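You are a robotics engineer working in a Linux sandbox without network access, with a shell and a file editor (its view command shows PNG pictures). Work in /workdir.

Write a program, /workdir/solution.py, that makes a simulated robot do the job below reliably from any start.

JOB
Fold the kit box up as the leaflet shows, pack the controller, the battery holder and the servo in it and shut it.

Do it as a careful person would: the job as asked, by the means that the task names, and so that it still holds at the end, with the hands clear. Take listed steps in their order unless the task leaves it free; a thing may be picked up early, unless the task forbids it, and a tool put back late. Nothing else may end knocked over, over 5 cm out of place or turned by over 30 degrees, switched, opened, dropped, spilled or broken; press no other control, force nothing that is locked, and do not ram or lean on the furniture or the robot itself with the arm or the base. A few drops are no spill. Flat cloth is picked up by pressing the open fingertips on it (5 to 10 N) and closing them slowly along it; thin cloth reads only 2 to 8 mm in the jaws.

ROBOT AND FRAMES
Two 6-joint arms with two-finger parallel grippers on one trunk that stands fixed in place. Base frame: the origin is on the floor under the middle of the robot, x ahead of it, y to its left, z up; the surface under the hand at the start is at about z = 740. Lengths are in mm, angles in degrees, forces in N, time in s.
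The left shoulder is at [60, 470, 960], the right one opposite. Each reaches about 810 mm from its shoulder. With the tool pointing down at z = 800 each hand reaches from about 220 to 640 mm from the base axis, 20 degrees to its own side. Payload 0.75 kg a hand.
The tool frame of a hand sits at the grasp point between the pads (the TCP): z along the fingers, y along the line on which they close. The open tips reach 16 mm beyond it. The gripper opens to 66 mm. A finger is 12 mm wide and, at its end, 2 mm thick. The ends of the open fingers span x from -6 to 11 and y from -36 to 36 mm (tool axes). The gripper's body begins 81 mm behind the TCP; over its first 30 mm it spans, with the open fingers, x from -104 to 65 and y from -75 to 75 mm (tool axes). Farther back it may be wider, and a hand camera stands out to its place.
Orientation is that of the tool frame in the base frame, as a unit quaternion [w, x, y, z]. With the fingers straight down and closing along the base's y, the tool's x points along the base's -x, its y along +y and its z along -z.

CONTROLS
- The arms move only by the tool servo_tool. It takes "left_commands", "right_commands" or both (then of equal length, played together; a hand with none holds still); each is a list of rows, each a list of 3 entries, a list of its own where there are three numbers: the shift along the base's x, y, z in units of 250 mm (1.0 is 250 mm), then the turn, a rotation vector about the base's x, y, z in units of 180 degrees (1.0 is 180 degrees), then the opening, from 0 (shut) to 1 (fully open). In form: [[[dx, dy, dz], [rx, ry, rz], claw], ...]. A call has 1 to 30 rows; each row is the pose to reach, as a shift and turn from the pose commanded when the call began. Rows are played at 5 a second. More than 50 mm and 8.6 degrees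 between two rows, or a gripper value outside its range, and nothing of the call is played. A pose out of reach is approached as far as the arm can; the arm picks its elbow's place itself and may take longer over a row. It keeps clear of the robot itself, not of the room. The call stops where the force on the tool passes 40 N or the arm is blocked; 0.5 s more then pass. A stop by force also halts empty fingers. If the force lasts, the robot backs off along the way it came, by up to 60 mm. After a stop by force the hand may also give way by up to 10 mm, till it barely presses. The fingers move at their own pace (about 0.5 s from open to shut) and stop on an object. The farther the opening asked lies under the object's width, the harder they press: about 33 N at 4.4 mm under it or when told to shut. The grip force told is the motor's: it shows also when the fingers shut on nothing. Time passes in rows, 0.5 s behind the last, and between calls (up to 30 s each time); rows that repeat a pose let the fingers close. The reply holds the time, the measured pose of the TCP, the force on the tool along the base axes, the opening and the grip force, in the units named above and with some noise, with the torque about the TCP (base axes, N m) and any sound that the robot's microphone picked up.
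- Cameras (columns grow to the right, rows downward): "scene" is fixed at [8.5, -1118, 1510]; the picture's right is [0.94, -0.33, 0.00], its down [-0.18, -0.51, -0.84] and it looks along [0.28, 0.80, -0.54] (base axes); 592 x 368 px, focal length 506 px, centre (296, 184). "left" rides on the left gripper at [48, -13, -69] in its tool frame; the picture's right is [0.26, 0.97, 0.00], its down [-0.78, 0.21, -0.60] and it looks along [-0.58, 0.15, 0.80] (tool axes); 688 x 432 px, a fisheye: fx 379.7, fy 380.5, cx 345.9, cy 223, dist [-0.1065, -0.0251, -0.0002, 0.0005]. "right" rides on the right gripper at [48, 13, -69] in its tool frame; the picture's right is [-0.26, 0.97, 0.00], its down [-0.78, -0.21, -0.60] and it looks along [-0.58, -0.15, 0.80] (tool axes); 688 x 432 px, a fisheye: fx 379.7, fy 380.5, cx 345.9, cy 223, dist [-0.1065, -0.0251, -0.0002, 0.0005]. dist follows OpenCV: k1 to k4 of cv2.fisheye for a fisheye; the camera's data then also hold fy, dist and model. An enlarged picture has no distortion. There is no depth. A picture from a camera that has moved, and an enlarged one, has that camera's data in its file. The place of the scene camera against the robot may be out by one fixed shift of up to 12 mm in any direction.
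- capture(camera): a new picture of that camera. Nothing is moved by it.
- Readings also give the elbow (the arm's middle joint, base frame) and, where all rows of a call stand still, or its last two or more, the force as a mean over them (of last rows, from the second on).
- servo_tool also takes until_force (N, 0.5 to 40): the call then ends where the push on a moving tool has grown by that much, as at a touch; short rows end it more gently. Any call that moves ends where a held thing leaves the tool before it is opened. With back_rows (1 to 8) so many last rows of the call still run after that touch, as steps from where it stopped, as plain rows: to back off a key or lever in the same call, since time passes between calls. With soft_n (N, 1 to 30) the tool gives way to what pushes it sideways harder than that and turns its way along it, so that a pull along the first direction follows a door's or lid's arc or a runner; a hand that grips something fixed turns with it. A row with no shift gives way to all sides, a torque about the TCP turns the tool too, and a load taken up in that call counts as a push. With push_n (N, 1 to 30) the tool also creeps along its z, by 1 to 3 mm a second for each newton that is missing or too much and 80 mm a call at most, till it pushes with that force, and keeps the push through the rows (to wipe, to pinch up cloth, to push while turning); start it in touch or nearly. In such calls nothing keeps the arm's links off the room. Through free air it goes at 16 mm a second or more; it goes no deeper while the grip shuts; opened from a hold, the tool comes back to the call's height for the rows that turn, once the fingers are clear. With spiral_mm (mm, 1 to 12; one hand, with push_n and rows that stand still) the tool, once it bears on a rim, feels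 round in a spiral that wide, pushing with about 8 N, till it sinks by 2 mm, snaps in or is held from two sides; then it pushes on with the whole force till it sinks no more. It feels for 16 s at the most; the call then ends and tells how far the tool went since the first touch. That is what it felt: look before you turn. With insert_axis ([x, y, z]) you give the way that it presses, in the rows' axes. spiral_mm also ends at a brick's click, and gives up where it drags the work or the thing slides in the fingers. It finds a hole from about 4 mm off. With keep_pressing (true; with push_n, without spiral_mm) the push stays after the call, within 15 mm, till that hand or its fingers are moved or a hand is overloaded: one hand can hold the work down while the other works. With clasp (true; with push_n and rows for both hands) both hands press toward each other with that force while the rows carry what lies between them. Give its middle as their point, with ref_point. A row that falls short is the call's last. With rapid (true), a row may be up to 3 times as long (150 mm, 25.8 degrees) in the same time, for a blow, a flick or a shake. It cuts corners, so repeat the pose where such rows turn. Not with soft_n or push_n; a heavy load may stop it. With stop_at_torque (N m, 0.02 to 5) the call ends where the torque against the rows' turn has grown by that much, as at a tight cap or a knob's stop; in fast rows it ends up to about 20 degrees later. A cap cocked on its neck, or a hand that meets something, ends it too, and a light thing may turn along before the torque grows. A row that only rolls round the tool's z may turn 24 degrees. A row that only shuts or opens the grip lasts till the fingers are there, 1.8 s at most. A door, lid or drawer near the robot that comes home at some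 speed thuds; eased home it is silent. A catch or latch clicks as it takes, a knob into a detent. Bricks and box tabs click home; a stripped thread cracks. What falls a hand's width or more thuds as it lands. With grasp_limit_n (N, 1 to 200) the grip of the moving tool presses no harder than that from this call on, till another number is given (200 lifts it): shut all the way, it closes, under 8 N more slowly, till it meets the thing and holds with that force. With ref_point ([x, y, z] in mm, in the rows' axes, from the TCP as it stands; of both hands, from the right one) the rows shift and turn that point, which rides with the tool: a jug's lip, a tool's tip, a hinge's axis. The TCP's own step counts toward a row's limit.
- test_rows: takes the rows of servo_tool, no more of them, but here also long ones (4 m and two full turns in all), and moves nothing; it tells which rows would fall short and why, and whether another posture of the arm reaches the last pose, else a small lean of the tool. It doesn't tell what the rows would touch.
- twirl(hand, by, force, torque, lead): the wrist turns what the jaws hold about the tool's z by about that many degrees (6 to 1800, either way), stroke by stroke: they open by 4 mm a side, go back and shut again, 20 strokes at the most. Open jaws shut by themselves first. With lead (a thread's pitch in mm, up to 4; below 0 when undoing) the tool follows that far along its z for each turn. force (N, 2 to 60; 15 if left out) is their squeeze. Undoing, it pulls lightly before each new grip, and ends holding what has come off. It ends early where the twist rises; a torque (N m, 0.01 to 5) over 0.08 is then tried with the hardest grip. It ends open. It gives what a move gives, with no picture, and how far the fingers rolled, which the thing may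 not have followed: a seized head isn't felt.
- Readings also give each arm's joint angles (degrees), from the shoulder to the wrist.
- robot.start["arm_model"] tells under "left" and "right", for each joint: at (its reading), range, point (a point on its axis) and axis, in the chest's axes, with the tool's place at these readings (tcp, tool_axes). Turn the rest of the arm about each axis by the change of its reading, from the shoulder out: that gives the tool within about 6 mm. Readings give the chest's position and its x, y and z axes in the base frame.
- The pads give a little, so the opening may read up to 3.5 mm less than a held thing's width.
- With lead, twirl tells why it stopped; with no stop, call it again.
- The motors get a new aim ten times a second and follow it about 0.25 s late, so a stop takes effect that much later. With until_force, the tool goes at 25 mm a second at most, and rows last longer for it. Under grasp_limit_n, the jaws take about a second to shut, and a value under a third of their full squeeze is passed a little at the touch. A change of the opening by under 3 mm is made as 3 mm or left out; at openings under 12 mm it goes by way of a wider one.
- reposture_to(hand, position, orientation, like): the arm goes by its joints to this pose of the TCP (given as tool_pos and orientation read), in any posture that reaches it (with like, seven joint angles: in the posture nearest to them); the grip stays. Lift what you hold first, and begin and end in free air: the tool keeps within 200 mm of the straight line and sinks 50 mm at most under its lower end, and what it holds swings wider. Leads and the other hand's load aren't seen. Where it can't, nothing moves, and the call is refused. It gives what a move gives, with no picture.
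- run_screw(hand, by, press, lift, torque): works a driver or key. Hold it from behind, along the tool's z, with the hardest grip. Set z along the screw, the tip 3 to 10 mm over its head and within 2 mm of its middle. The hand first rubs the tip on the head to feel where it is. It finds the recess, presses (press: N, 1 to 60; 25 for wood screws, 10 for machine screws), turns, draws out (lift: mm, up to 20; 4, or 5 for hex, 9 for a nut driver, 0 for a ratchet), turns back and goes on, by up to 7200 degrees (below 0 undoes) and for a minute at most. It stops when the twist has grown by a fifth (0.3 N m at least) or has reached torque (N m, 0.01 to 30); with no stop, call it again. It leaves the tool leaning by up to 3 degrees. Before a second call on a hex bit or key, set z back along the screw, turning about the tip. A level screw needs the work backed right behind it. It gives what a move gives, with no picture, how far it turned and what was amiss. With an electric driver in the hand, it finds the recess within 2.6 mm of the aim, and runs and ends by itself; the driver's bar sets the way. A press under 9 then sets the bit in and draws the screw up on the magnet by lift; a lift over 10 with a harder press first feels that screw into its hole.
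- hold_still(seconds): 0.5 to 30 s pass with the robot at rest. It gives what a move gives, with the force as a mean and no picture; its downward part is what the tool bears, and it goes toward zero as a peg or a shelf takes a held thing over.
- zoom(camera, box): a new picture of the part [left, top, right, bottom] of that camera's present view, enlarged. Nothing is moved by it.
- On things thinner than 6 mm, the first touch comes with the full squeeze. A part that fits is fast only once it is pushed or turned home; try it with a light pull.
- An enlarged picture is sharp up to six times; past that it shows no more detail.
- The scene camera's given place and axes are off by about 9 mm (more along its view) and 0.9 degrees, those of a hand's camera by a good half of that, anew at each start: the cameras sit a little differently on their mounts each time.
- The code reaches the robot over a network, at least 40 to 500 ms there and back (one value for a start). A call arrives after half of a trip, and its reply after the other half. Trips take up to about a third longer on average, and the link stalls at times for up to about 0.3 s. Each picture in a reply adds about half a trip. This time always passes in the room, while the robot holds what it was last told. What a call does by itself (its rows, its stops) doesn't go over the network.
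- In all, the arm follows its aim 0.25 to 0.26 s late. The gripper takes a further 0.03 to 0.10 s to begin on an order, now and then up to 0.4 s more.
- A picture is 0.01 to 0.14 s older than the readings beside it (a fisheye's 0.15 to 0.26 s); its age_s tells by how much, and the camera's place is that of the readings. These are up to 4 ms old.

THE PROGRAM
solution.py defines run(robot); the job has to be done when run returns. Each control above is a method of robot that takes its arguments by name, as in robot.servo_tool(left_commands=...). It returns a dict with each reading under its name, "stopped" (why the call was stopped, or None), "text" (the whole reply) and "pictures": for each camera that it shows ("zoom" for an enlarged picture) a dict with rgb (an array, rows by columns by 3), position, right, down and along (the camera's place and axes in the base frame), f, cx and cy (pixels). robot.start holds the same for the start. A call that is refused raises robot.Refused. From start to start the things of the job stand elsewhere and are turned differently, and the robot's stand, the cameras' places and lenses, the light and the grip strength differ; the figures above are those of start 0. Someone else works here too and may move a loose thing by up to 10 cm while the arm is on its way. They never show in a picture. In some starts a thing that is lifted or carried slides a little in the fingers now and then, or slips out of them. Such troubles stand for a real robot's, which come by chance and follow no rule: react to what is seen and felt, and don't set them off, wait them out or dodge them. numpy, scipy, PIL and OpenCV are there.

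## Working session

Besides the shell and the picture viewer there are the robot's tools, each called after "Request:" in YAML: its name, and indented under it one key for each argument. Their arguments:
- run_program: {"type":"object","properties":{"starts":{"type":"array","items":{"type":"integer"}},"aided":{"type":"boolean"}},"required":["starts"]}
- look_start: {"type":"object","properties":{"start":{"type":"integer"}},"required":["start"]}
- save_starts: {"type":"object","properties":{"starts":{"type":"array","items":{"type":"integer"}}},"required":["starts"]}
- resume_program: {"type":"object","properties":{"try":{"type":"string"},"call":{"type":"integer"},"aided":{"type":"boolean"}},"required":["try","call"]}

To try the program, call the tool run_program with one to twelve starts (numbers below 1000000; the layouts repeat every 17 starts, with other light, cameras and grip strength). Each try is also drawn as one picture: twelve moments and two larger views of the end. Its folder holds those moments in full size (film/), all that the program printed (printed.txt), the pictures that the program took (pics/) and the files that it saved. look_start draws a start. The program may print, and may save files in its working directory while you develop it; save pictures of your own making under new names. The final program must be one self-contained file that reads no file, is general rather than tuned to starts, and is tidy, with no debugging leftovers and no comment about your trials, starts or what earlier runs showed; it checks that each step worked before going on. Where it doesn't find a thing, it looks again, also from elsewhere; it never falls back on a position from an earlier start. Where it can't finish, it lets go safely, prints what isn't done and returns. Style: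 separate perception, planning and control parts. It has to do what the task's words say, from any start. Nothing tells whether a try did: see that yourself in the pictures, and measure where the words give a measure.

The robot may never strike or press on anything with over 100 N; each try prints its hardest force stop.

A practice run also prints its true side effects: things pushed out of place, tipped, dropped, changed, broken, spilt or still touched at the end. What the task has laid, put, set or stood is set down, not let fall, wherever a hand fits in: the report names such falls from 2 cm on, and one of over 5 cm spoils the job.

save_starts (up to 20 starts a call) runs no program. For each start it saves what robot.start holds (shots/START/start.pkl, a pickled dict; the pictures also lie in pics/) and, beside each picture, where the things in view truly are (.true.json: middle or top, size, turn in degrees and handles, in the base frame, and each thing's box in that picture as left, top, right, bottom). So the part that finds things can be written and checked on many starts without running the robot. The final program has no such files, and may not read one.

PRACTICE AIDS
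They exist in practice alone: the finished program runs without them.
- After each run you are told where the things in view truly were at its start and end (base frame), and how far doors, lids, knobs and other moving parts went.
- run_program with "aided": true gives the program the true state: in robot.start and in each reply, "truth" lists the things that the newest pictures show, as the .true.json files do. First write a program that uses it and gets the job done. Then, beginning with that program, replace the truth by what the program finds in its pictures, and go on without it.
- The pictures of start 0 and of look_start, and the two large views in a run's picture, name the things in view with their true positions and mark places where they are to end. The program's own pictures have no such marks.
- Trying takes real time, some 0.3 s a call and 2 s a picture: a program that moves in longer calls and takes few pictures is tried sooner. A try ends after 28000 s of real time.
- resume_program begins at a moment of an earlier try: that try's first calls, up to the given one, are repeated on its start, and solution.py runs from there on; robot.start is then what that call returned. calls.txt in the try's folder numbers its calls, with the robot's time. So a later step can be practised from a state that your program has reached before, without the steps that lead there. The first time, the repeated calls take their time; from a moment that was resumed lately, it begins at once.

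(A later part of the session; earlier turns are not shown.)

```bash
cd /workdir && cat src/c_control.py src/d_planning.py
```

```text
# ----------------------------------------------------------------------------------------
# Control
# ----------------------------------------------------------------------------------------

Waypoint = namedtuple("Waypoint", "pose opening speed push", defaults=[np.zeros(3)])
ROWS_PER_SECOND = 5
ROWS_PER_CALL = 30
FAST, BRISK, SLOW, CREEP = 160.0, 70.0, 35.0, 15.0


class Stopped(Failed):
    """A move was stopped by the robot."""


class Trailing:
    """Learns how far an arm's joints come to rest from their command.

    A joint stays behind by its friction's play and sags under the arm's weight. The command itself
    is known only up to a fixed shift and turn, since rows are relative. A Kalman filter estimates
    [shift 3, turn 3, play 6, the shoulder's play by load 1, bias 6, sag 4] from the ends of moves
    through free air."""

    def __init__(self, side):
        self.side = side
        self.x = np.r_[1, 0, 8, 0, -0.3, 0, 0.16, 0.5, 0.5, 0.11, 0.21, 0.2, 0.06, np.zeros(6), 0.13, 0.1, 0.26, 0.05]
        self.P = np.diag(np.r_[2, 2, 4, 0.4, 0.2, 0.2, 0.03, 0.1, 0.07, [0.04] * 3, 0.01, [0.07] * 6,
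                               0.015, 0.02, 0.08, 0.1] ** 2)

    def offsets(self, q, sense):
        """Matrix from play, bias and sag to the joints' offsets."""
        load = weight_torques(self.side, q)
        return np.hstack([-np.diag(sense), -np.diag(load * sense)[:, 1:2], np.eye(6), np.diag(load)[:, 1:5]])

    def command(self, q, sense, push):
        """Pose to command so that the joints, turning in the given sense, arrive at q and the
        fingertips push with the given force."""
        aim = q - self.offsets(q, sense) @ self.x[6:]
        if push.any():
            aim += push @ jacobian(self.side, q)[:3] / JOINT_STIFFNESS
        pose = forward(self.side, aim)
        return Pose(pose.p - self.x[:3], pose.R @ turn(-self.x[3:6]))

    def learn(self, wanted, sense, reached):
        back = np.linalg.inv(jacobian(self.side, wanted))
        H = np.hstack([back[:, :3], back[:, 3:] @ forward(self.side, wanted).R, self.offsets(wanted, sense)])
        noise = back @ np.diag([0.65] * 3 + [0.25] * 3) ** 2 @ back.T + np.diag(0.07 + (sense == 0) * 0.7) ** 2
        self.P += np.diag(np.r_[[0.1] * 3, np.zeros(10), [0.02] * 3, [0.04] * 3, np.zeros(4)] ** 2)
        miss, spread = wrap(reached - wanted), H @ self.P @ H.T + noise
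        surprise = max(1, miss @ np.linalg.solve(spread, miss) / 15)
        gain = self.P @ H.T @ np.linalg.inv(surprise * spread)
        self.x = self.x + gain @ miss
        self.P = self.P - gain @ H @ self.P

    def doubt_command(self):
        self.P[:6, :6] += np.diag([3.0] * 3 + [0.4] * 3) ** 2


class Arm:
    """One arm: turns paths of the true hand into rows for the motors."""

    def __init__(self, name, start, calibration):
        self.name, self.side, self.calibration = name, SIDES[name], calibration
        self.trailing = Trailing(self.side)
        self.note(start)
        self.commanded = Pose(read_pose(start, name).p, DOWN)
        self.goal, self.opening, self.push = self.pose, min(self.width, FULL_OPENING), np.zeros(3)
        self.wanted, self.sense, self.jaws = self.q, np.zeros(6), self.opening

    def note(self, reply):
        self.q = inverse(self.side, read_pose(reply, self.name))
        self.width = reply[self.name + "_gripper_width"]
        self.force = np.array(reply[self.name + "_force"])

    @property
    def pose(self):
        """Where the hand truly is."""
        return self.calibration.hand(self.q)

    def margin(self, pose):
        return joint_margin(self.calibration.joints(pose))

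    def sample(self, path):
        """Hand poses and openings along the path, one for each row."""
        samples, pose, opening, push = [], self.goal, self.opening, self.push
        for point in path:
            twist = pose.twist_to(point.pose)
            length = max(np.linalg.norm(twist[:3]), np.linalg.norm(twist[3:] @ pose.R * [3.5, 3.5, 1.8]))
            count = max(1, int(np.ceil(length / point.speed * ROWS_PER_SECOND - 0.2)))
            samples += [(pose.nudged(twist * part), opening + (point.opening - opening) * part, push + (point.push - push) * part)
                        for part in np.arange(1, count + 1) / count]
            pose, opening, push = point.pose, point.opening, point.push
        return samples

    def rows(self, samples):
        """Rows for one call, each joint led by its play."""
        rows, origin = [], self.commanded @ Pose(-TCP_TO_TIP)
        for pose, opening, push in samples:
            q = self.calibration.joints(pose) if np.abs(self.goal.twist_to(pose)).max() > 1e-3 else self.wanted
            moving = np.abs(q - self.wanted) > 0.04
            self.sense = np.where(moving, np.sign(q - self.wanted), self.sense)
            self.wanted = np.where(moving, q, self.wanted)
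            self.commanded = self.trailing.command(self.wanted, self.sense, push)
            twist = origin.twist_to(self.commanded @ Pose(-TCP_TO_TIP))
            if abs(opening - self.jaws) > 3 or not 0 < opening < FULL_OPENING:
                self.jaws = float(min(opening, FULL_OPENING) * (opening > 7))
            rows.append([(twist[:3] / 250).tolist(), (twist[3:] / 180).tolist(), self.jaws / FULL_OPENING])
            self.goal, self.opening, self.push = pose, opening, push
        return rows

    def rebase(self):
        """A stop leaves a command that just holds the hand where it is."""
        self.trailing.doubt_command()
        self.commanded = self.trailing.command(self.q, np.zeros(6), np.zeros(3))

    def give_up_goal(self):
        self.goal, self.push, self.wanted, self.sense = self.pose, np.zeros(3), self.q, np.zeros(6)


class Motion:
    """Plays paths on one arm or on both together."""

    def __init__(self, robot, calibrations):
        self.robot = robot
        self.arms = {name: Arm(name, robot.start, calibrations[name]) for name in SIDES}
        self.clicks = 0

    def play(self, paths, free=False, **options):
        """Follow {arm name: [Waypoint]}. With free, the paths end in free air and the arms'
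        trailing is learnt there."""
        samples = {name: self.arms[name].sample(path) for name, path in paths.items()}
        count = max(map(len, samples.values())) + (2 if free else 0)
        for name, poses in samples.items():
            if min(self.arms[name].margin(pose) for pose, _, _ in poses[::-2]) < min(0, joint_margin(self.arms[name].q) - 2):
                raise Failed(f"the {name} arm cannot reach")
            poses += [poses[-1]] * (count - len(poses))
        done = 0
        while done < count:
            size = -(-(count - done) // -(-(count - done) // ROWS_PER_CALL))
            reply = self.send({name: poses[done:done + size] for name, poses in samples.items()}, options)
            reason = reply["stopped"] or next((key for key in reply if "out of reach" in key), None)
            done += self.carry_on(reason, samples, count, free) if reason else size
        for name in paths if free else ():
            arm = self.arms[name]
            arm.trailing.learn(arm.wanted, arm.sense, arm.q)

    def send(self, samples, options):
        before = {name: self.arms[name].commanded for name in samples}
        rows = {name + "_commands": self.arms[name].rows(poses) for name, poses in samples.items()}
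        try:
            reply = self.robot.servo_tool(rapid=True, **rows, **options)
        except self.robot.Refused as refusal:
            for name, commanded in before.items():
                self.arms[name].commanded = commanded
                self.arms[name].give_up_goal()
            raise Stopped(str(refusal)) from refusal
        self.clicks += sum(key.count("click") + str(value).count("click") for key, value in reply.items() if "heard" in key)
        for arm in self.arms.values():
            arm.note(reply)
        return reply

    def carry_on(self, reason, samples, count, free):
        """The rows played before a stop. Card that gives between the fingers while it is folded reads as
        a lost load, after which both arms take their paths and pushes up again; any other stop is raised."""
        row = not free and re.search(r"row (\d+).*left the tool", reason)
        for name, arm in self.arms.items():
            arm.rebase()
            samples.setdefault(name, [(arm.goal, arm.opening, arm.push)] * count)
            if not row:
                arm.give_up_goal()
        if not row:
            raise Stopped(reason)
        return max(1, int(row[1]))


# ----------------------------------------------------------------------------------------
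# Planning: paths of the hands, in the box frame unless said otherwise
# ----------------------------------------------------------------------------------------

ALONG_U, ALONG_V = np.eye(3)[:2]
NO_PUSH = np.zeros(3)


def attitude(yaw, lean_u=0.0, lean_v=0.0):
    """A hand that points down and leans towards +u and +v. At yaw 0 it closes along v and its
    camera looks towards +u."""
    pitch, roll, _ = np.array([lean_u, lean_v, 0.0]) @ about_z(yaw)
    return about_z(yaw) @ about_x(-roll) @ about_y(pitch) @ DOWN


def tip(point, R, opening, speed=BRISK, finger=None, push=NO_PUSH):
    """A waypoint with the fingertips' lowest corner at the height of a point and their middle over
    it; with finger, a direction, only the fingertip on that side counts."""
    sides = [-1, 1] if finger is None else [np.sign(R[:, 1] @ finger)]
    middle = R @ [0, np.mean(sides) * opening / 2, 0]
    lowest = min(R[2] @ [x, s * (opening / 2 + y), 0] for s in sides for x in (-4.8, 5.0) for y in (0, 2.35))
    return Waypoint(Pose(np.subtract(point, [middle[0], middle[1], lowest]), R), opening, speed, np.asarray(push, float))


def placed(frame, path):
    """A path given in a frame, in that frame's parent."""
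    return [point._replace(pose=frame @ point.pose, push=frame.R @ point.push) for point in path]


def lifted(point, by, speed=BRISK):
    return Waypoint(point.pose.shifted(by * UP), point.opening, speed)


def dwell(point, seconds):
    return [point] * round(seconds * ROWS_PER_SECOND)


def transit(arm, target, height):
    """In the base frame: up to a height over the table, across and down to the target. The hand
    turns as it would by its joints, which keeps them within their ranges."""
    start, end = (pose.shifted(UP * max(0, TABLE_Z + height - pose.p[2])) for pose in (arm.goal, target.pose))
    first, last = arm.calibration.joints(start), arm.calibration.joints(end)
    count = 1 + int(np.abs(last - first).max() / 35)
    across = [Pose(start.p + part * (end.p - start.p), arm.calibration.hand(first + part * (last - first)).R)
              for part in np.arange(1, count + 1) / count]
    path = [Waypoint(start, arm.opening, FAST)] * int(start.p[2] > arm.goal.p[2])
    return path + [Waypoint(pose, target.opening, FAST) for pose in across + [target.pose] * int(end.p[2] > target.pose.p[2])]


def rim_points(angles):
    frames = panel_frames(angles)
    return np.vstack([frames[name].apply(RIMS.points[RIMS.panel == k][::2]) for k, name in enumerate(HINGES)])


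def carry(grip, start, end, angles, room):
    """In the base frame: the path of a hand that holds the box by a grip from one place to another,
    swerving where the leaflet is in the way."""
    rims = rim_points(angles)
    places = np.linspace(start, end, 2 + int(max(abs(end[2] - start[2]) / 7, np.linalg.norm(end - start) / 40)))
    for place in places[1:-1]:
        place[0] -= np.clip(14 - room.clearance(on_table(place).apply(rims)).min(), 0, 35)
    return [placed(on_table(place), [grip])[0] for place in places]


def strain(arm, path, other, room):
    """How ill a path in the base frame suits an arm: by its reach, its wrist's ranges, and nearness to
    the platform, to the leaflet and to the other hand, which stands at a waypoint."""
    q = np.unwrap([arm.calibration.joints(point.pose) for point in path], period=360, axis=0)
    hull = np.vstack([point.pose.apply(hand_hull(round(point.opening))) for point in path])
    reach = max(np.linalg.norm(point.pose.apply(-WRIST_TO_TIP) - shoulder(arm.side)) for point in path)
    platform = np.maximum(hull[:, 0] - PLATFORM_EDGE, hull[:, 2] - PLATFORM_TOP).min()
    hands = cKDTree(other.pose.apply(hand_hull(round(other.opening)))).query(hull, distance_upper_bound=45)[0].min()
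    excess = [(reach - 490) / 22, (30 - q[:, 4].min()) / 6, (q[:, 4].max() - 108) / 4, (np.abs(q[:, 5]).max() - 150) / 3,
              (28 - platform) / 5, (5 - room.clearance(hull).min()) / 5, (45 - hands) / 10]
    return (np.maximum(0, excess) ** 2).sum() + abs(q[0, 5] - arm.q[5]) / 200


def station(wish, angles, room, fingers=()):
    """The place for the box that is most like the wished one, yet keeps it and the given points
    for fingers off the leaflet. The near back corner must keep away from the robot."""
    points = np.vstack([rim_points(angles), *fingers])
    corner = [-HALF_WIDTH, -HALF_DEPTH, 0]

    def cost(place):
        box = on_table(place)
        overlap = max(0, 5 - room.clearance(box.apply(points)).min())
        nearer = (on_table(wish).apply(corner) - box.apply(corner))[0]
        return (overlap / 2) ** 2 + (nearer / 8) ** 2 + ((place[2] - wish[2]) / 5) ** 2

    return min((np.add(wish, [shift, -HALF_WIDTH * sin(turned), turned]) for shift in np.arange(-80.0, 1, 4) for turned in range(-8, 15, 2)), key=cost)


def leaning(yaws, leans_u=(0,), leans_v=(0,), slack_u=20):
    """Choices (yaw, lean_u, lean_v) with a cost that grows away from the first of each lean."""
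    return [((yaw, u, v), ((u - leans_u[0]) / slack_u) ** 2 + ((v - leans_v[0]) / 20) ** 2)
            for yaw in yaws for u in leans_u for v in leans_v]


def press(point, R, force=9.0):
    """Shut fingers come down on a point and stay pressing."""
    down = tip(point, R, 0, SLOW, push=-force * UP)
    return [lifted(down, 10, FAST), lifted(down, 1, SLOW), down]


HOLD_ENDS = {"left": press((0, 115, CARD), attitude(75, -8, 20)), "right": press((0, -115, CARD), attitude(-75, 0, -10))}
HOLD_FLOOR = {"left": press((0, 70, CARD), attitude(75, -8, 25), 11), "right": press((0, -35, CARD), attitude(-80, 0, -30), 12)}
SLIT_V, SLIT_U, EAR_WIDTH = -99.0, 94.7, 44.5


def slit_pinch(s, yaw, roll, lean, force=4.5):
    """One fingertip slides over the back wall into the slit beside the back ear while the other
    closes in on the ear's outer edge."""
    down = tip((s * 89, SLIT_V, 0), attitude(yaw, s * roll, lean), 62, SLOW, -s * ALONG_U, -force * UP)
    return [lifted(down, 10), lifted(down, 2, SLOW), down] + [
        down._replace(opening=opening, push=down.push * (1 + (62 - opening) / 36))
        for opening in (58.5, 55, 51.5, 51.5, 48, 48, 48, 44.5, 44.5, 44.5, 44.5, 41, 41, 41)]


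def pinched_side(s, yaw, lean, angle, push=0.0, opening=41):
    """The hand that pinches the back ear, with the side at an angle."""
    return tip((s * SLIT_U, SLIT_V, angle / 22), attitude(yaw, -s * angle, lean), max(opening, EAR_WIDTH), 1.5 * BRISK,
               -s * ALONG_U, -push * UP)._replace(opening=opening)


def start_side(s, yaw, lean):
    """Tips the pinched side up so that it keeps an angle. The finger leaves the slit upright, or it would jam."""
    loose = pinched_side(s, yaw, lean, 0, opening=58)
    return [pinched_side(s, yaw, lean, angle, push=2) for angle in (0, 24, 38, 51, 20)] + [loose, lifted(loose, 40)]


def fold_over(s, R):
    """The outer finger goes down past the edge of a side that has been started, and pushes it far over,
    so that it springs back to upright; then the finger comes back with it."""
    crease, outward = np.array([s * HALF_WIDTH, -50, 2]), s * ALONG_U

    def at(angle, force):
        return tip(crease + 43 * (cos(angle) * outward + sin(angle) * UP), R, FULL_OPENING, BRISK, outward,
                   force * (cos(angle) * UP - sin(angle) * outward))

    beside = [tip(crease + (WALL + 6) * outward + height * UP, R, FULL_OPENING, finger=outward) for height in (55, 3)]
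    there = [at(angle, np.interp(angle, [120, 155], [2, 6.5 + 1.5 * s])) for angle in np.linspace(12, 156 + 3 * s, 10)]
    back = [at(angle, 0) for angle in np.linspace(130, 76, 4)]
    return beside + there, back + [lifted(back[-1], 25)]


def swing_ear(s, end, top, yaw, lean_u, lean_v):
    """The fingers straddle the ear at one end (1 front, -1 back) of an upright side, turn with it to an angle
    and go back. They push low down and sink all the way, which keeps the side upright."""
    def at(angle, height):
        along = np.array([-s * sin(angle), end * cos(angle), 0])
        turned = np.interp(angle, [-50, 95], [-20, 95])
        R = attitude(yaw + s * end * turned, lean_u, lean_v)
        return tip([s * HALF_WIDTH, end * EAR_CREASE, height] + 47 * along, R, 46, 1.5 * BRISK,
                   [s * cos(turned), end * sin(turned), 0])

    there = [at(angle, np.interp(angle, [30, top], [19, 12])) for angle in np.linspace(-50, top, 11)]
    back = [at(angle, np.interp(angle, [95, top], [8, 12])) for angle in np.linspace(top, 95, 4)]
    clear = back[-1]._replace(pose=back[-1].pose.shifted([0, 16 * end, 0]))
    return [lifted(there[0], 45)] + there, back[1:] + [clear, lifted(clear, 62, FAST)._replace(opening=FULL_OPENING)]


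def tip_tray(side_angle, top, R):
    """A hand takes the near side and tips the tray up about the back crease and part of the way back."""
    grip = tip((-HALF_WIDTH - 34 * cos(side_angle), 55, 34), about_y(side_angle - 90) @ R, 30, SLOW)
    crease = PANELS["back"].crease
    arc = [Waypoint(Pose(crease + about_x(angle) @ (grip.pose.p - crease), grip.pose.R), 0, BRISK,
                    about_x(angle + 15) @ UP * angle / 16)
           for angle in (0, *np.linspace(0, top, 6), top, top, *np.linspace(top, 12, 5))]
    loose = arc[-1]._replace(opening=30)
    return [lifted(grip, 35), grip] + dwell(arc[0], 0.6) + arc + dwell(loose, 0.6) + [lifted(loose, 40)]


def roll_point(front, rolled, radius):
    """A point on the inner wall's outside, with the front wall at one angle and the rest rolled over it by another."""
    top = min(0.67 * rolled, 90)
    frames = panel_frames({**dict.fromkeys(HINGES, 0), "front": front, "top": top, "inner": rolled - top})
    return frames["inner"].apply([0, INNER_CREASE + radius, 0])


def raise_front():
    """The outer finger goes under the inner wall's end, stands the front wall up and comes back."""
    def at(front, rolled, radius):
        return tip(roll_point(front, rolled, radius), attitude(0, 0, 35), FULL_OPENING, BRISK, ALONG_V)

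    beside = at(2, 0, 64)
    under = [lifted(beside, 60), beside, at(3, 0, 38)]
    there = [at(front, 4 + front / 8, np.interp(front, [4, 55], [38, 32])) for front in np.linspace(12, 86, 7)]
    return under, there + there[-2:-5:-1]


def roll_in(front, rolled):
    """The inner finger takes the inner wall round and down while the outer one comes up behind the front wall."""
    def at(front, rolled, clear=0.0):
        point = roll_point(front, rolled, 34) + clear * ALONG_V
        lean = np.interp(front + rolled, [90, 150, 200, 260], [35, 18, 14, 0])
        behind = HALF_DEPTH + np.interp(rolled, [100, 130], [26, 1])
        opening = np.interp(rolled, [20, 90], [45, FULL_OPENING]) if rolled < 100 else (behind - point[1]) / cos(lean)
        push = np.interp(rolled, [15, 40, 100, 170], [0, 6, 5, 0])
        return tip(point, attitude(0, -10, lean), min(opening, FULL_OPENING), SLOW, -ALONG_V, -push * UP)

    slack = 17 * max(0.0, sin(79 - front - rolled))
    start = at(front, rolled, slack + 14)
    rise = [at(front + part * (86 - front), rolled + part * 14, slack * (1 - part))._replace(speed=BRISK)
            for part in np.linspace(0, 1, 5)]
    return [lifted(start, 30), start] + rise + [at(87, angle) for angle in np.linspace(min(rolled + 28, 145), 145, 11)]


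WALL_V, WALL_THICKNESS = 83.0, 8.4


def round_wall(inner, height, lean=0, outer=HALF_DEPTH + 1.5):
    return tip((0, inner, height), attitude(0, -10, lean), outer - inner, SLOW, -ALONG_V)


def on_wall(v, height, lean=0):
    return tip((0, v, height), attitude(0, -10, lean), 0, SLOW)


def bite_wall(height):
    return [round_wall(62, height + 2), round_wall(66, height), round_wall(74, height)] + dwell(on_wall(80, height - 1), 0.6)


def rock_wall():
    """The jaws open, sink to the rolled wall's foot, shut again and rock, which works the inner wall's tabs
    over the floor to their slots."""
    return (dwell(round_wall(55, 13, outer=100), 0.8) + [round_wall(58, 11, -3), round_wall(64, 11, -5), round_wall(72, 11, -5)]
            + dwell(on_wall(80, 12, -5), 0.8) + [point for lean in (0, 5, 8) for point in dwell(on_wall(81, 13, lean), 0.6)]
            + [on_wall(WALL_V, 12)])


def seat_wall():
    """With a light grip on the double wall: down, so that its tabs go into the slots; then up and away."""
    down = on_wall(WALL_V, 7)._replace(speed=CREEP, push=-7 * UP)
    return dwell(on_wall(WALL_V, 12), 0.6) + dwell(down, 0.8) + [on_wall(WALL_V, 9)] + let_go(on_wall(WALL_V, 10), 30, 66)


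def square_wall(R):
    """Shut fingers, set across the double wall's top, press it level."""
    down = tip((0, WALL_V - 2, WALL + CARD), R, 0, SLOW, push=-11 * UP)
    return [lifted(down, 22), lifted(down, 2, SLOW)] + dwell(down, 0.8)


def close_on(grip, height):
    """The fingers come down round a thing, settle and shut."""
    return [lifted(grip, height, FAST)] + dwell(grip, 0.6) + dwell(grip._replace(opening=0), 0.6)


def hold_front(R):
    return close_on(tip((0, WALL_V, 25), R, 48), 42)


def hold_side(s, v, angle, R):
    return close_on(tip((s * (HALF_WIDTH + 30 * cos(angle)), v, 30), R, 36), 38)


def grip_anew(grip):
    return dwell(grip._replace(opening=13), 0.4) + dwell(grip, 0.6)


def let_go(grip, opening, height=45):
    loose = grip._replace(opening=opening, push=NO_PUSH)
    return dwell(loose, 0.4) + [lifted(loose, height)]


PACKING = {"battery holder": (-33, 27), "servo": (44, 27), "controller": (0, -41)}
PARKING_Y = 262.0
GRIP_CHOICES = [((yaw, pitch, roll), (pitch / 20) ** 2 + (roll / 5) ** 2)
                for yaw in (0, 180) for pitch in (0, 12, -12, 24, -24, 35, -35) for roll in (0, 5, -5, 10, -10)]


def part_grip(part, yaw, pitch, roll):
    """In a part's frame: the open hand round it."""
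    return tip((0, 0, 6 - 0.4 * abs(roll)), attitude(yaw, pitch, roll), min(part.width + 20, FULL_OPENING), BRISK)


def parking_spot(hand, place, others, room):
    """A bare spot, clear of the other parts, for a part that a hand takes from a place. The left hand
    puts it beside the box's ways; the right hand puts it where both reach it."""
    spots = room.bare_spots(48)[:, :2]
    left, right = (np.linalg.norm(spots - shoulder(side)[:2], axis=1) for side in SIDES.values())
    fit, cost = spots[:, 0] > PLATFORM_EDGE + 110, np.maximum(left, right)
    if hand == "left":
        fit &= (spots[:, 1] > PARKING_Y) & (left < 570)
        cost = np.linalg.norm(spots - place[:2], axis=1) + 3 * np.maximum(0, np.abs(left - 400) - 100)
    for other in others:
        fit &= np.linalg.norm(spots - other[:2], axis=1) > 98
    if not fit.any():
        raise Failed("there is no bare spot on the table")
    return spots[fit][cost[fit].argmin()]


def view_towards(point, yaw, height):
    """The open hand, with its fingertips at a height and its camera aimed at a point."""
    back = 0.72 * (height + 85 - point[2]) - 48
    return tip([point[0] - back * cos(yaw), point[1] - back * sin(yaw), height], attitude(yaw), FULL_OPENING, FAST)


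def view_of(grip):
    """From where the camera shows all that is to be gripped."""
    return Waypoint(grip.pose @ Pose([15, 0, -75]), FULL_OPENING, FAST)


def on_tab(tab, R, angle, roll, opening, speed=BRISK, clear=0.0):
    """On the flat lid: the outer finger bears on the edge of a tab, 21 mm up from its tip."""
    panel, axis = PANELS[tab], fold_axis(tab)
    edge = panel.crease - 18 * abs(panel.outward[0]) * ALONG_V + turn(angle * axis) @ panel.outward * WING
    point = edge + turn(roll * axis) @ (-21 * UP - (2 + opening / 2) * panel.outward) + clear * panel.outward
    return Waypoint(Pose(point, turn(roll * axis) @ R), opening, speed)


def catch_tab(tab, angle, R):
    """With the lid off the table: the outer finger slants under the tab's edge, and the jaws shut while it
    follows the edge upwards. A tab that stands up already is just pinched."""
    at = partial(on_tab, tab, R)
    if angle > 35:
        roll = max(angle - 85, -22)
        around = at(angle, roll, 40, clear=18)
        return [lifted(around, 50), around] + dwell(at(roll + 85, roll, 0, SLOW), 0.6)
    beside = at(0, -28, 60, clear=20)
    return [lifted(beside, 90), beside, at(0, -28, 42, SLOW, -3), at(0, -28, 38, SLOW, -3), at(15, -26, 24, CREEP, -3),
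            at(33, -24, 14, SLOW, -2)] + dwell(at(63, -22, 0, SLOW), 0.4)


def roll_tab(tab, top, R):
    """The pinched tab is taken over to an angle; then back, and let go."""
    def pinched(angle):
        return on_tab(tab, R, angle, angle - 85, 0, 1.5 * BRISK)

    loose = pinched(0.6 * top)._replace(opening=40)
    return ([pinched(angle) for angle in np.linspace(85, top, 4)],
            [pinched(0.8 * top), pinched(0.6 * top), loose, loose, lifted(loose, 60)._replace(opening=FULL_OPENING)])


def crease_wing(wing, R):
    """With the lid on the table and a wing pinched and rolled over: the jaws open and the outer fingertip
    presses the wing flat. Then the hand lets it come up."""
    panel, axis = PANELS[wing], fold_axis(wing)

    def at(angle, radius, roll, opening, force, speed=BRISK):
        point = panel.crease - 18 * ALONG_V + turn(angle * axis) @ (radius * panel.outward - CARD / 2 * UP)
        return tip(point, turn(roll * axis) @ R, opening, speed, panel.outward, -force * UP)

    back = [at(150, 27, -8, 55, 1), at(120, 27, -8, 55, 0), at(75, 27, -8, FULL_OPENING, 0)]
    return ([at(132, 22, 35, 20, 2, SLOW), at(136, 23, 10, 35, 5), at(150, 26, -8, 50, 8), at(174, 28, -8, 50, 10.5, SLOW)],
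            back + [lifted(back[-1], 55)])


def tilted(grip, angle):
    """The hand that holds the front wall, with the tray tilted about its front edge."""
    pivot = PANELS["floor"].crease
    return grip._replace(pose=Pose(pivot + about_x(-angle) @ (grip.pose.p - pivot), about_x(-angle) @ grip.pose.R))


def behind_lid(back, lid, opening, floor=0.0, clear=0.0, speed=2 * BRISK, push=NO_PUSH):
    """The rear fingertip on the outside of the lid, near the flap, with the hinges at these angles."""
    frame = panel_frames({**dict.fromkeys(HINGES, 0), "floor": floor, "back": back, "lid": lid})["lid"]
    return tip(frame.apply([0, -LID_CREASE - 135, -clear]), attitude(0, -8, -35), opening, speed, -ALONG_V, push)


def before_flap(v, height, speed=SLOW, force=0.0):
    """Shut fingers that slant in over the front wall, out of the lid's way."""
    return tip((0, v, height), attitude(0, 0, 42), 0, speed, push=-force * UP)


STEADY_TRAY = [before_flap(72, 63), before_flap(72, 50), before_flap(72, 48, force=5)]
MAKE_WAY = [before_flap(76, 62), before_flap(102, 80, BRISK)]
PUSH_FLAP = [before_flap(84, 80), before_flap(69, 75)]
GUIDE_FLAP = [before_flap(71, 60, 25)]
LEAVE_FLAP = [before_flap(100, 75), before_flap(135, 120, FAST)._replace(opening=FULL_OPENING)]
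```

```bash
cd /workdir && sed -n 1,330p src/e_job.py
```

```text
# ----------------------------------------------------------------------------------------
# Job: looking, moving and holding, as all steps need them
# ----------------------------------------------------------------------------------------

BASE = on_table((0, 0, 0))
REST = {"left": tip((400, 115, 75), attitude(71, -8, 25), FULL_OPENING),
        "right": tip((370, -310, 130), attitude(70, 0, -10), FULL_OPENING)}
ASIDE = {**REST, "left": tip((330, 280, 150), attitude(-45), FULL_OPENING)}
FULL_SQUEEZE = 200


def apart(place, other):
    """How far two places differ, in mm; a degree counts as 2.5 mm."""
    return np.abs(np.subtract(place[:3], other[:3]) * [1, 1, 2.5]).max()


class Bench:
    """The robot at its table, with what it knows of the things there."""

    def __init__(self, robot):
        self.robot = robot
        self.calibrations = {name: Calibration(name, robot.start) for name in SIDES}
        self.motion = Motion(robot, self.calibrations)
        self.arms = self.motion.arms
        self.tracker, self.room, self.parts = Tracker(self.calibrations), Room(), {}
        self.front_grip = None
        for name in SIDES:
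            self.calibrations[name].seat_camera(Picture(name, robot.start["pictures"][name]))

    def picture(self, camera):
        picture = Picture(camera, self.robot.capture(camera=camera)["pictures"][camera])
        if camera in SIDES and not self.calibrations[camera].seated and self.arms[camera].width > FULL_OPENING - 1:
            self.calibrations[camera].seat_camera(picture)
        return picture

    def look(self, hand):
        return self.tracker.update(self.picture(hand))

    def confirm(self, hand):
        """A last look before touching: the box must still be where the hand's way was planned for."""
        expected = self.tracker.place
        self.look(hand)
        if apart(expected, self.tracker.place) > 20:
            raise Failed("the box has moved")

    def measure(self, hinge, hand):
        """A hinge's angle, from where the hand is or else from other sides."""
        frames = panel_frames(self.tracker.angles)
        middle = frames[hinge].apply(PANELS[hinge].outline.mean(0))
        choices = [((yaw,), -2 * abs(about_z(yaw)[:, 0] @ frames[hinge].R[:, 2])) for yaw in range(0, 360, 45)]
        self.look(hand)
        while self.tracker.doubt(hinge) > 4:
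            if len(choices) < 5:
                raise Failed(f"the {hinge} does not show")
            best = self.choose(hand, lambda yaw: [view_towards(middle, yaw, middle[2] + 95)], choices)
            choices = [choice for choice in choices if choice[0] != best]
            self.go(100, **{hand: view_towards(middle, *best, middle[2] + 95)})
            self.look(hand)
        return self.tracker.angles[hinge]

    def jostled(self):
        self.tracker.moved(self.tracker.place, 4)

    def do(self, frame=None, squeeze=FULL_SQUEEZE, **paths):
        """Follow paths that are given in the box frame or in another."""
        self.motion.play({name: placed(frame or self.tracker.box, path) for name, path in paths.items()}, grasp_limit_n=squeeze)

    def go(self, height=70, frame=None, **targets):
        """Through free air, at a height or above it, to waypoints."""
        targets = {name: placed(frame or self.tracker.box, [target])[0] for name, target in targets.items()}
        paths = {name: transit(self.arms[name], target, height) for name, target in targets.items() if not self.is_at(name, target, 1)}
        if paths:
            self.motion.play(paths, free=True)

    def is_at(self, hand, point, tolerance):
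        arm = self.arms[hand]
        return np.abs(np.r_[arm.goal.twist_to(point.pose), arm.opening - point.opening, arm.push - point.push]).max() < tolerance

    def rest(self, hand, places=REST):
        """The hand's resting place in the box frame."""
        return placed(self.tracker.box.inverse() @ BASE, [places[hand]])[0]

    def strain(self, hand, path, frame=None, other=None):
        """The path's strain while the other hand stays or goes to a waypoint in the box frame."""
        idle = self.arms[OTHER[hand]]
        other = placed(self.tracker.box, [other])[0] if other else Waypoint(idle.goal, idle.opening, FAST)
        return strain(self.arms[hand], placed(frame or self.tracker.box, path), other, self.room)

    def choose(self, hand, plan, choices, frame=None, other=None):
        """The choice whose path, plan(*choice), suits the hand best."""
        return min(choices, key=lambda choice: choice[1] + self.strain(hand, plan(*choice[0]), frame, other))[0]

    def best_attitude(self, hand, plan, choices, frame=None, other=None):
        return attitude(*self.choose(hand, lambda *lean: plan(attitude(*lean)), choices, frame, other))

    def hold_down(self, hand, hold, **targets):
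        """One hand presses on the box, unless it does so already, while the other goes to a waypoint."""
        if self.is_at(hand, placed(self.tracker.box, hold)[-1], 7):
            self.go(**targets)
        else:
            self.go(**{hand: hold[0]}, **targets)
            self.do(**{hand: hold})

    def hold_front(self):
        """The left hand takes the double front wall, unless it has it already."""
        if self.front_grip is None:
            path = hold_front(self.best_attitude("left", hold_front, leaning((0,), (-10, 0, -20))))
            self.go(left=path[0]._replace(opening=FULL_OPENING))
            self.confirm("left")
            self.front_grip = self.grip("left", path, WALL_THICKNESS)
        return self.front_grip

    def grip(self, hand, path, width, frame=None, squeeze=FULL_SQUEEZE):
        """Follow a path that shuts on a thing of a width; gives the grip at the height where it took hold."""
        arm = self.arms[hand]
        self.do(frame, squeeze, **{hand: path})
        if not max(1, width - 4.5) < arm.width < width + 4.5:
            raise Failed(f"the {hand} hand has shut on {arm.width:.0f} mm, not on {width:.0f} mm")
        return lifted(path[-1], arm.pose.p[2] - arm.goal.p[2])

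    def release_front(self):
        if self.front_grip is not None:
            grip, self.front_grip = self.front_grip, None
            self.do(left=let_go(grip, 30, 42))

    def carry_box(self, hand, grip, place):
        """Slide the box, held by a grip, to a place."""
        if apart(place, self.tracker.place) > 6:
            self.motion.play({hand: carry(grip, self.tracker.place, place, self.tracker.angles, self.room)})
            self.tracker.moved(place, 6)

    def back_off(self):
        """Both hands loosen their hold and draw back from the box. Fingers that are shut on nothing stay shut."""
        self.front_grip = None
        for step in (15, 15, 40):
            low = {name: Waypoint(arm.pose, min(arm.width + 20, FULL_OPENING) * (arm.width > 1), BRISK)
                   for name, arm in self.arms.items() if arm.pose.p[2] < TABLE_Z + 100 or arm.width < FULL_OPENING - 10}
            if low:
                with suppress(Failed):
                    self.motion.play({name: dwell(loose, 0.4) + [loose._replace(pose=loose.pose @ Pose(-step * UP))]
                                      for name, loose in low.items()}, grasp_limit_n=FULL_SQUEEZE)
        self.tracker.moved(self.tracker.place, 12)
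        self.tracker.folded("floor", 0, 0.5)


# ----------------------------------------------------------------------------------------
# Job: the steps. Each starts from what is seen and raises Failed unless it has worked.
# ----------------------------------------------------------------------------------------

FOLDING_PLACE, PACKING_PLACE, SHUTTING_PLACE = (400, -55, -4), (400, 85, -4), (380, -30, -8)
TAB_PLACES = {"far wing": (392, -48, -14), "near wing": (400, -48, -2), "flap": (400, -48, -2)}
SEARCH_POINTS = ((360, 300), (510, 280), (370, 130), (520, 120), (350, -10), (500, -10), (620, 220), (430, 420))
LEAST_EAR = {1: 78, -1: 84}
PART_SQUEEZE = 20
ATTEMPTS = 5


def require(condition, complaint):
    if not condition:
        raise Failed(complaint)


class Job(Bench):
    def steps(self):
        return [("find the box", self.survey),
                *[(f"get the {name} out of the way", partial(self.clear_away, name)) for name in PARTS],
                ("raise one side", partial(self.raise_sides, 1)),
                ("raise the other side", partial(self.raise_sides, 2)),
                *[(f"fold in the {ear_name(s, end)}", partial(self.fold_ear, s, end)) for end in (-1, 1) for s in (-1, 1)],
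                ("roll in the front wall", self.fold_front),
                ("see that the back ears are still in", self.check_back_ears),
                *[(f"fold up the {tab}", partial(self.fold_tab, tab)) for tab in TAB_PLACES],
                *[(f"pack the {name}", partial(self.pack, name)) for name in PACKING],
                ("shut the lid", self.shut_lid)]

    def attempt(self, title, step):
        for _ in range(ATTEMPTS):
            try:
                step()
                return True
            except Failed as trouble:
                print(f"Could not {title}: {trouble}.")
                self.back_off()
                with suppress(Failed):
                    self.look_round()
        return False

    def look_round(self):
        """Both hands look where the box is and how far its panels stand up."""
        views = {"left": view_towards((400, -20, 0), -75, 170), "right": view_towards((400, -160, 0), 75, 170)}
        height = 230 if self.lid_turn() > 35 else 150
        self.go(height, BASE, **views)
        for hand in SIDES:
            self.look(hand)
        for hinge in HINGES:
            if self.tracker.doubt(hinge) > 6 and hinge != "top":
                with suppress(Failed):
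                    self.measure(hinge, "left" if PANELS[hinge].crease[1] > 0 or self.lid_turn() > 35 else "right")
                self.go(height, BASE, **views)

    def survey(self):
        """Finds the flat box and, from several views of it, calibrates the arms and maps the table."""
        scene = self.picture("scene")
        self.tracker.moved(locate_box(scene, scene.told, self.tracker.angles, FOLDING_PLACE, np.arange(-180, 180, 6)), 30)
        y = self.tracker.place[1]
        left, pictures = max(y + 170, 20), []
        for views in ((((300, left - 20, 150), (-45, 0, 0)), ((300, y - 160, 150), (45, 0, 0))),
                      (((420, left + 30, 120), (-115, 5, 20)), ((440, y - 180, 120), (120, 10, -15))),
                      (((360, left, 110), (-90, 0, 10)), ((360, y - 130, 110), (80, 0, -5)))):
            self.go(0, BASE, **{hand: tip(point, attitude(*lean), FULL_OPENING) for hand, (point, lean) in zip(SIDES, views)})
            for picture in map(self.picture, SIDES):
                if self.calibrations[picture.camera].seated and self.tracker.update(picture):
                    pictures.append(picture)
        require(all(sum(picture.camera == hand for picture in pictures) > 1 for hand in SIDES), "it does not show")
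        self.room.add_blank(self.tracker.box)
        for picture in pictures:
            self.scan(picture)

    # The parts

    def scan(self, picture):
        """Note the bare table and the parts in a picture; gives the parts that it shows."""
        camera = self.calibrations[picture.camera].camera_of(picture)
        self.room.add(picture, camera)
        seen = {name: find_part(picture, camera, part) for name, part in PARTS.items()}
        seen = {name: place for name, place in seen.items() if place is not None}
        self.parts.update(seen)
        return seen

    def search(self, wanted):
        """The left hand looks over the table until wanted() holds."""
        for turned, (x, y) in product((0, -70), SEARCH_POINTS):
            if wanted():
                return
            yaw = heading(*([x, y] - shoulder(SIDES["left"])[:2])) + turned
            self.go(100, BASE, left=view_towards((x, y, 0), yaw, 170), right=REST["right"])
            self.scan(self.picture("left"))
        require(wanted(), "it is nowhere to be seen")

    def view_part(self, hand, name, place, grip):
        """The part's place as seen from close by, with its yaw counted as in the place expected."""
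        self.go(75, on_table(place), **{hand: view_of(grip)})
        self.parts.pop(name, None)
        require(name in self.scan(self.picture(hand)), "it is not where it was")
        seen = self.parts[name]
        return np.r_[seen[:2], place[2] + wrap(seen[2] - place[2], 180), seen[3]]

    def plan_grip(self, hand, name):
        """Cost and lean of a hand's best grip on a part."""
        there, aside = on_table(self.parts[name]), self.rest(OTHER[hand], ASIDE)
        return min((own + self.strain(hand, [part_grip(PARTS[name], *lean)], there, aside), lean) for lean, own in GRIP_CHOICES)

    def move_part(self, hand, name, targets, height, tolerance):
        """A hand carries a part, with the fingertips at a height, to the one of targets() that
        suits it best, sets it down and sees that it lies there."""
        part = PARTS[name]
        self.go(100, BASE, **{OTHER[hand]: ASIDE[OTHER[hand]]})
        for _ in range(ATTEMPTS):
            expected, grip = self.parts[name], part_grip(part, *self.plan_grip(hand, name)[1])
            place = self.view_part(hand, name, expected, grip)
            if apart(place, expected) < 25:
                break
        target = min(targets(), key=lambda spot: self.strain(hand, [grip], on_table(spot)))
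        held = self.grip(hand, close_on(grip, 50), part.width, on_table(place), PART_SQUEEZE)
        del self.parts[name]
        try:
            self.set_down(hand, part, held, target, height)
        except Failed:
            if self.arms[hand].width > part.width - 4:
                self.set_down(hand, part, held, place, height)
            raise
        require(apart(self.view_part(hand, name, target, grip), target) < tolerance, "it lies askew")

    def set_down(self, hand, part, held, place, height):
        self.go(height, on_table(place), **{hand: lifted(held, 10)})
        require(self.arms[hand].width > part.width - 8, "it has slipped out of the fingers")
        down = dwell(held._replace(speed=SLOW, push=-2 * UP), 0.8)
        self.do(on_table(place), PART_SQUEEZE, **{hand: down + let_go(held, part.width + 10, 25)})

    def clear_away(self, name):
        """Moves a part that lies where the box is to be folded. If it is too far for the left hand, the right one passes it on."""
        def targets(hand):
            place, others = self.parts[name], [self.parts[other] for other in PARTS if other != name]
            return [(*parking_spot(hand, place, others, self.room), place[2] + turned) for turned in range(-135, 136, 45)]

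        self.search(lambda: len(self.parts) == len(PARTS) and self.room.has_shown(SEARCH_POINTS[:2]))
        if self.plan_grip("left", name)[0] > self.plan_grip("right", name)[0] + 12:
            self.move_part("right", name, partial(targets, "right"), 44, 25)
        if self.parts[name][1] < PARKING_Y - 20:
            self.move_part("left", name, partial(targets, "left"), 44, 25)

    def pack(self, name):
        def targets():
            spot = self.tracker.box.apply([*PACKING[name], 0])
            return [(*spot[:2], self.tracker.place[2] + turned, CARD) for turned in (0, 180)]

        place = station(PACKING_PLACE, self.tracker.angles, self.room)
        if apart(place, self.tracker.place) > 30:
            self.carry_box("left", lifted(self.hold_front(), 2), place)
        self.release_front()
        self.go(75, left=view_towards((0, 20, 0), -45, 110), right=self.rest("right"))
        self.jostled()
        require(self.look("left"), "the box does not show")
        self.search(lambda: name in self.parts)
        self.move_part("left", name, targets, 72, 12)

    # The tray

    def raise_sides(self, count):
        """Raises the side that is easier to get at, until so many stand."""
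        angles = self.tracker.angles
        lying = [s for s in ACROSS if angles[side_name(s)] < 78]
        if len(lying) > 2 - count:
            s = min(lying, key=lambda s: self.plan_pinch(s)[0] - 1000 * (angles[side_name(s)] > 9))
            if angles[side_name(s)] <= 9:
                self.start_side(s)
            self.return_to_station()
            self.fold_side(s)

    def folding_place(self):
        flat = self.tracker.angles["far side"] < 60
        fingers = [(152, -50, 3)] if flat else [(134, v, 19) for v in (-115, 115)]
        return station(FOLDING_PLACE, self.tracker.angles, self.room, fingers)

    def plan_pinch(self, s):
        """Cost, yaw and lean of the right hand for pinching a back ear here and tipping it up at the folding place."""
        there, rest = on_table(self.folding_place()), self.rest("left")
        return min((own + self.strain("right", slit_pinch(s, yaw, roll, lean)[2:3], other=rest)
```

```bash
cd /workdir && sed -n 331,620p src/e_job.py
```

```text
                    + self.strain("right", start_side(s, yaw, lean), there, rest), yaw, lean)
                   for (yaw, roll, lean), own in leaning((90, -90), (1.3,), (0, -10, -20)))

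    def fetch_by_ear(self, s):
        """The right hand pinches a flat back ear from edge to edge and slides the box to the folding place.
        A fingertip that sticks before the slit was pressed too hard, one that skates over it too lightly."""
        _, yaw, lean = self.plan_pinch(s)
        right, force = self.arms["right"], 4.0 - 0.5 * s
        for roll in (1.5, 0.3, 2.7, -0.9):
            pinch = slit_pinch(s, yaw, roll, lean, force)
            self.go(right=lifted(pinch[0], 30), left=self.rest("left"))
            self.confirm("right")
            with suppress(Stopped):
                self.do(right=pinch)
                if abs(right.width - EAR_WIDTH) < 0.6:
                    break
            force *= 0.6 if right.width > EAR_WIDTH else 1.2
            self.do(right=let_go(pinch[2], pinch[2].opening, 10))
            self.jostled()
        else:
            raise Failed("the fingers get no hold of the ear")
        self.carry_box("right", lifted(pinched_side(s, yaw, lean, 0), 5), self.folding_place())
        require(right.width > EAR_WIDTH - 1.5, "it has slipped out of the fingers")
        return yaw, lean

    def start_side(self, s):
        path = start_side(s, *self.fetch_by_ear(s))
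        self.tracker.folded(side_name(s), 14, 7)
        self.tracker.folded(ear_name(s, -1), 0, 3)
        self.do(right=path)
        self.jostled()
        require(self.measure(side_name(s), "right") > 9, "it lies flat again")

    def return_to_station(self):
        """Brings the box back to the folding place if it has got away from there."""
        place, angles = self.folding_place(), self.tracker.angles
        if apart(place, self.tracker.place) < 32:
            return
        standing = [s for s in ACROSS if angles[side_name(s)] > 60]
        if not standing:
            s = min(ACROSS, key=lambda s: angles[side_name(s)])
            self.do(right=let_go(pinched_side(s, *self.fetch_by_ear(s), 0), 58))
            return
        ways = [(hand, hold_side(s, -45 * side, angles[side_name(s)], attitude(yaw, 0, -20 * side)))
                for (hand, side), s, yaw in product(SIDES.items(), standing, (90, -90))]
        hand, path = min(ways, key=lambda way: sum(self.strain(*way, frame, self.rest(OTHER[way[0]])) for frame in (None, on_table(place))))
        self.go(**{hand: path[0], OTHER[hand]: lifted(self.rest(OTHER[hand]), 40)})
        grip = self.grip(hand, path, CARD)
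        self.carry_box(hand, lifted(grip, 2), place)
        self.do(**{hand: let_go(grip, FULL_OPENING, 70)})
        self.look(hand)

    def fold_side(self, s):
        hold = HOLD_FLOOR["left"]
        leans = leaning((90, -90), (15 * s, 10 * s, 5 * s, 0), (0, -10, -20, -30), 6)
        there, back = fold_over(s, self.best_attitude("right", lambda R: fold_over(s, R)[0], leans, other=hold[-1]))
        self.hold_down("left", hold, right=there[0])
        self.confirm("right")
        self.tracker.folded(side_name(s), 72, 25)
        for end in (-1, 1):
            self.tracker.folded(ear_name(s, end), -22, 10)
        self.do(right=there)
        self.robot.hold_still(seconds=8)
        self.do(right=back)
        self.jostled()
        require(self.measure(side_name(s), "right") >= 78, "it leans outwards")

    def fold_ear(self, s, end):
        self.return_to_station()
        self.swing_in(s, end, HOLD_ENDS["right" if end > 0 else "left"])

    def check_back_ears(self):
        """The back wall cannot come up under an ear that has been pushed outwards."""
        for s in ACROSS:
            ear = ear_name(s, -1)
            self.tracker.folded(ear, self.tracker.angles[ear], 8)
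            if self.measure(ear, "right") < LEAST_EAR[-1]:
                hold = [self.hold_front()._replace(push=-10 * UP)]
                self.do(left=hold)
                self.swing_in(s, -1, hold)

    def swing_in(self, s, end, hold):
        hand, ear = "left" if end > 0 else "right", ear_name(s, end)
        plan = partial(swing_ear, s, end, 141 if end > 0 else 147)
        leans = leaning((-90, 90), (-10 * s,), (20 * end, 30 * end))
        there, back = plan(*self.choose(hand, lambda *lean: plan(*lean)[0], leans, other=hold[-1]))
        self.hold_down(OTHER[hand], hold, **{hand: there[0]})
        self.tracker.folded(ear, 75, 25)
        self.tracker.folded(side_name(s), self.tracker.angles[side_name(s)], 4)
        self.do(**{hand: there})
        self.robot.hold_still(seconds=6)
        self.do(**{hand: back})
        self.jostled()
        require(self.measure(ear, hand) >= LEAST_EAR[end], "it springs open")

    def fold_front(self):
        self.return_to_station()
        if self.tracker.angles["front"] < 25:
            self.start_front()
        if not self.motion.clicks:
            self.roll_front()
        path = square_wall(self.best_attitude("left", square_wall, leaning((90, -90), (0, -10))))
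        self.go(left=path[0])
        self.do(left=path)
        require(self.arms["left"].pose.p[2] > TABLE_Z + WALL - 10, "it does not stay up")
        self.do(left=path[:1])
        require(self.motion.clicks, "its tabs have not clicked home")
        self.jostled()
        for hinge in TRAY_HINGES:
            self.tracker.folded(hinge, 90, 1)

    def start_front(self):
        """Tips the tray so that its front end stays off the table, and raises the front wall from below."""
        plan = partial(tip_tray, self.tracker.angles["near side"], 42)
        path = plan(self.best_attitude("left", plan, leaning((90, -90), (0,), (25, 15)), other=HOLD_ENDS["right"][-1]))
        self.hold_down("right", HOLD_ENDS["right"], left=path[0])
        self.tracker.folded("back", 9, 5)
        self.do(left=path, squeeze=5)
        under, up = raise_front()
        self.go(110, left=under[0])
        self.do(left=under)
        self.go(40, right=lifted(HOLD_FLOOR["right"][0], 10))
        self.do(right=HOLD_FLOOR["right"])
        self.tracker.folded("front", 35, 20)
        self.do(left=up)
        self.go(0, left=roll_in(40, 0)[0]._replace(opening=FULL_OPENING))
        self.jostled()
        require(self.measure("front", "left") >= 25, "it lies flat again")

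    def roll_front(self):
        """Rolls the inner wall over the ears and squeezes it home. The joints' friction counts as force and
        may cut a stroke short; the jaws' width tells whether more are needed."""
        def work(stroke):
            with suppress(Stopped):
                self.do(left=stroke, right=HOLD_FLOOR["right"][-1:])
                return True
            return False

        angles = self.tracker.angles
        path = roll_in(angles["front"], max(0, angles["top"] + angles["inner"]))
        self.hold_down("right", HOLD_FLOOR["right"], left=path[0])
        for hinge in ("front", "top", "inner"):
            self.tracker.folded(hinge, 45, 20)
        self.do(left=path)
        if not work(bite_wall(15)):
            work(bite_wall(25))
        for _ in range(3):
            if self.arms["left"].width > WALL_THICKNESS + 2.5:
                work(rock_wall())
        require(abs(self.arms["left"].width - WALL_THICKNESS) < 3, "the inner wall does not go in")
        self.do(right=[lifted(HOLD_FLOOR["right"][0], 28)])
        self.do(left=seat_wall(), squeeze=5)

    # The lid

    def tilt_tray(self, wish):
        """The left hand slides the tray to a place and tips it forward, which lifts the lid off the table."""
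        grip = self.hold_front()
        self.carry_box("left", lifted(grip, 2), station(wish, self.tracker.angles, self.room))
        right = Waypoint(self.tracker.box.inverse() @ self.arms["right"].goal, FULL_OPENING, FAST)
        self.do(left=[grip._replace(push=-15 * UP), tilted(grip._replace(push=-15 * UP), 17)],
                right=[lifted(right, max(0, 165 - right.pose.p[2]), FAST)])
        self.tracker.folded("floor", 16, 2)
        self.tracker.folded("back", self.tracker.angles["back"], 3)

    def lid_frame(self, lowered=0.0):
        """The lid as it hangs, a little low to be safe, or on its way down to the table."""
        angles = self.tracker.angles
        angles["back"] -= 3
        return panel_frames({hinge: angle * (1 - lowered) for hinge, angle in angles.items()})["lid"]

    def lower_tray(self, **paths):
        self.do(left=[self.front_grip._replace(push=-10 * UP)], **paths)
        self.tracker.folded("floor", 0, 0.5)

    def fold_tab(self, tab):
        least = 68 if tab == "flap" else 87.5
        if self.tracker.angles[tab] >= least and self.tracker.doubt(tab) < 4:
            return
        self.tilt_tray(TAB_PLACES[tab])
        leans = leaning((0,), (0, 10, 20)) if tab == "flap" else leaning((90,), (0,), (0, -10, 10, 20, -20))
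        catch, lid = partial(catch_tab, tab, self.tracker.angles[tab]), self.tracker.box @ self.lid_frame()
        catch = catch(self.best_attitude("right", lambda R: catch(R)[1:], leans, lid))
        self.go(165, lid, right=catch[0])
        self.confirm("right")
        self.tracker.folded(tab, 70, 28)
        self.do(right=placed(self.lid_frame(), catch))
        for _ in range(2):
            if self.arms["right"].width > 4.5:
                self.do(right=placed(self.lid_frame(), grip_anew(catch[-1])))
        require(1 < self.arms["right"].width < 8, "the fingers have missed it")
        if tab == "flap":
            self.bend_flap(leans)
        else:
            self.crease_wing(tab, leans)
        self.tracker.folded("back", 0, 3)
        self.tracker.folded("lid", 0, 2)
        self.jostled()
        require(self.measure(tab, "right") >= least, "it leans outwards")

    def bend_flap(self, leans):
        lid = self.tracker.box @ self.lid_frame()
        there, back = roll_tab("flap", 135, self.best_attitude("right", lambda R: roll_tab("flap", 135, R)[0], leans, lid))
        self.do(lid, right=there)
        self.robot.hold_still(seconds=8)
        self.do(lid, right=back)
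        self.lower_tray()

    def crease_wing(self, wing, leans):
        R = self.best_attitude("right", lambda R: roll_tab(wing, 130, R)[0], leans)
        over, (flat, back) = roll_tab(wing, 130, R)[0], crease_wing(wing, R)
        self.lower_tray(right=[placed(self.lid_frame(lowered), over)[0] for lowered in (0.3, 0.65, 1)] + over + flat + dwell(flat[-1], 1.6) + back)

    def lid_turn(self):
        """How far the lid has come over: 0 on the table, 180 when shut."""
        return self.tracker.angles["back"] + self.tracker.angles["lid"]

    def shut_lid(self):
        home = behind_lid(89, 90, 0, speed=SLOW)
        if self.lid_turn() < 160:
            self.raise_lid()
            self.tuck_in()
        else:
            self.go(130, left=self.rest("left"), right=lifted(home, 70))
        self.lower_lid("lid", right=[home, home._replace(push=-2.5 * UP)])
        self.robot.hold_still(seconds=8)
        self.do(right=[home, lifted(home, 20, SLOW)])
        self.go(left=view_towards((0, 20, 50), -75, 110), right=self.rest("right"))
        require(not self.scan(self.picture("left")), "the parts still show")
        self.tracker.folded("back", 88, 1)
        self.tracker.folded("lid", 90, 20)
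        self.jostled()
        self.measure("lid", "left")
        require(self.lid_turn() > 174, "it comes open again")

    def raise_lid(self):
        """The right hand goes behind the lid and stands it up while the left hand holds the tray."""
        def behind(out):
            angles = self.tracker.angles
            point = behind_lid(angles["back"], angles["lid"], FULL_OPENING, angles["floor"], 26)
            return point._replace(pose=point.pose.shifted(-out * ALONG_V))

        self.hold_front()
        if self.lid_turn() < 35:
            self.tilt_tray(SHUTTING_PLACE)
        self.go(165, right=lifted(behind(45), 60 * (self.lid_turn() < 35)))
        self.confirm("right")
        self.do(right=[behind(45), behind(0)])
        way = [behind_lid(back, 0, FULL_OPENING) for back in (22, 37, 50, 62, 75, 88) if back > self.lid_turn()]
        for hinge in ("back", "lid"):
            self.tracker.folded(hinge, 45, 20)
        self.lower_tray(right=way + [behind_lid(89, 10, FULL_OPENING)])
        self.release_front()

    def tuck_in(self):
        """The right hand lowers the lid while the left one steadies the tray and then holds the flap back."""
        def lid(*angles):
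            return [behind_lid(89, angle, np.interp(angle, [35, 55], [FULL_OPENING, 0]), speed=BRISK if angle < 60 else SLOW)
                    for angle in angles]

        self.go(0, left=STEADY_TRAY[0])
        self.do(left=STEADY_TRAY)
        self.lower_lid("wings", right=lid(22, 35, 45, 55))
        self.do(left=MAKE_WAY)
        self.lower_lid("wings", right=lid(63, 70))
        self.do(left=PUSH_FLAP)
        self.lower_lid("flap", left=GUIDE_FLAP, right=lid(75, 80))
        self.do(left=LEAVE_FLAP)

    def lower_lid(self, what, **paths):
        right = self.arms["right"]
        self.do(**paths)
        require(right.pose.p[2] - right.goal.p[2] < 12, f"the {what} would not go in")


def run(robot):
    job = Job(robot)
    steps = job.steps()
    while steps and job.attempt(*steps[0]):
        del steps[0]
    job.back_off()
    print("Not done: " + "; ".join(title for title, _ in steps) if steps else "The box is folded, packed and shut.")
```

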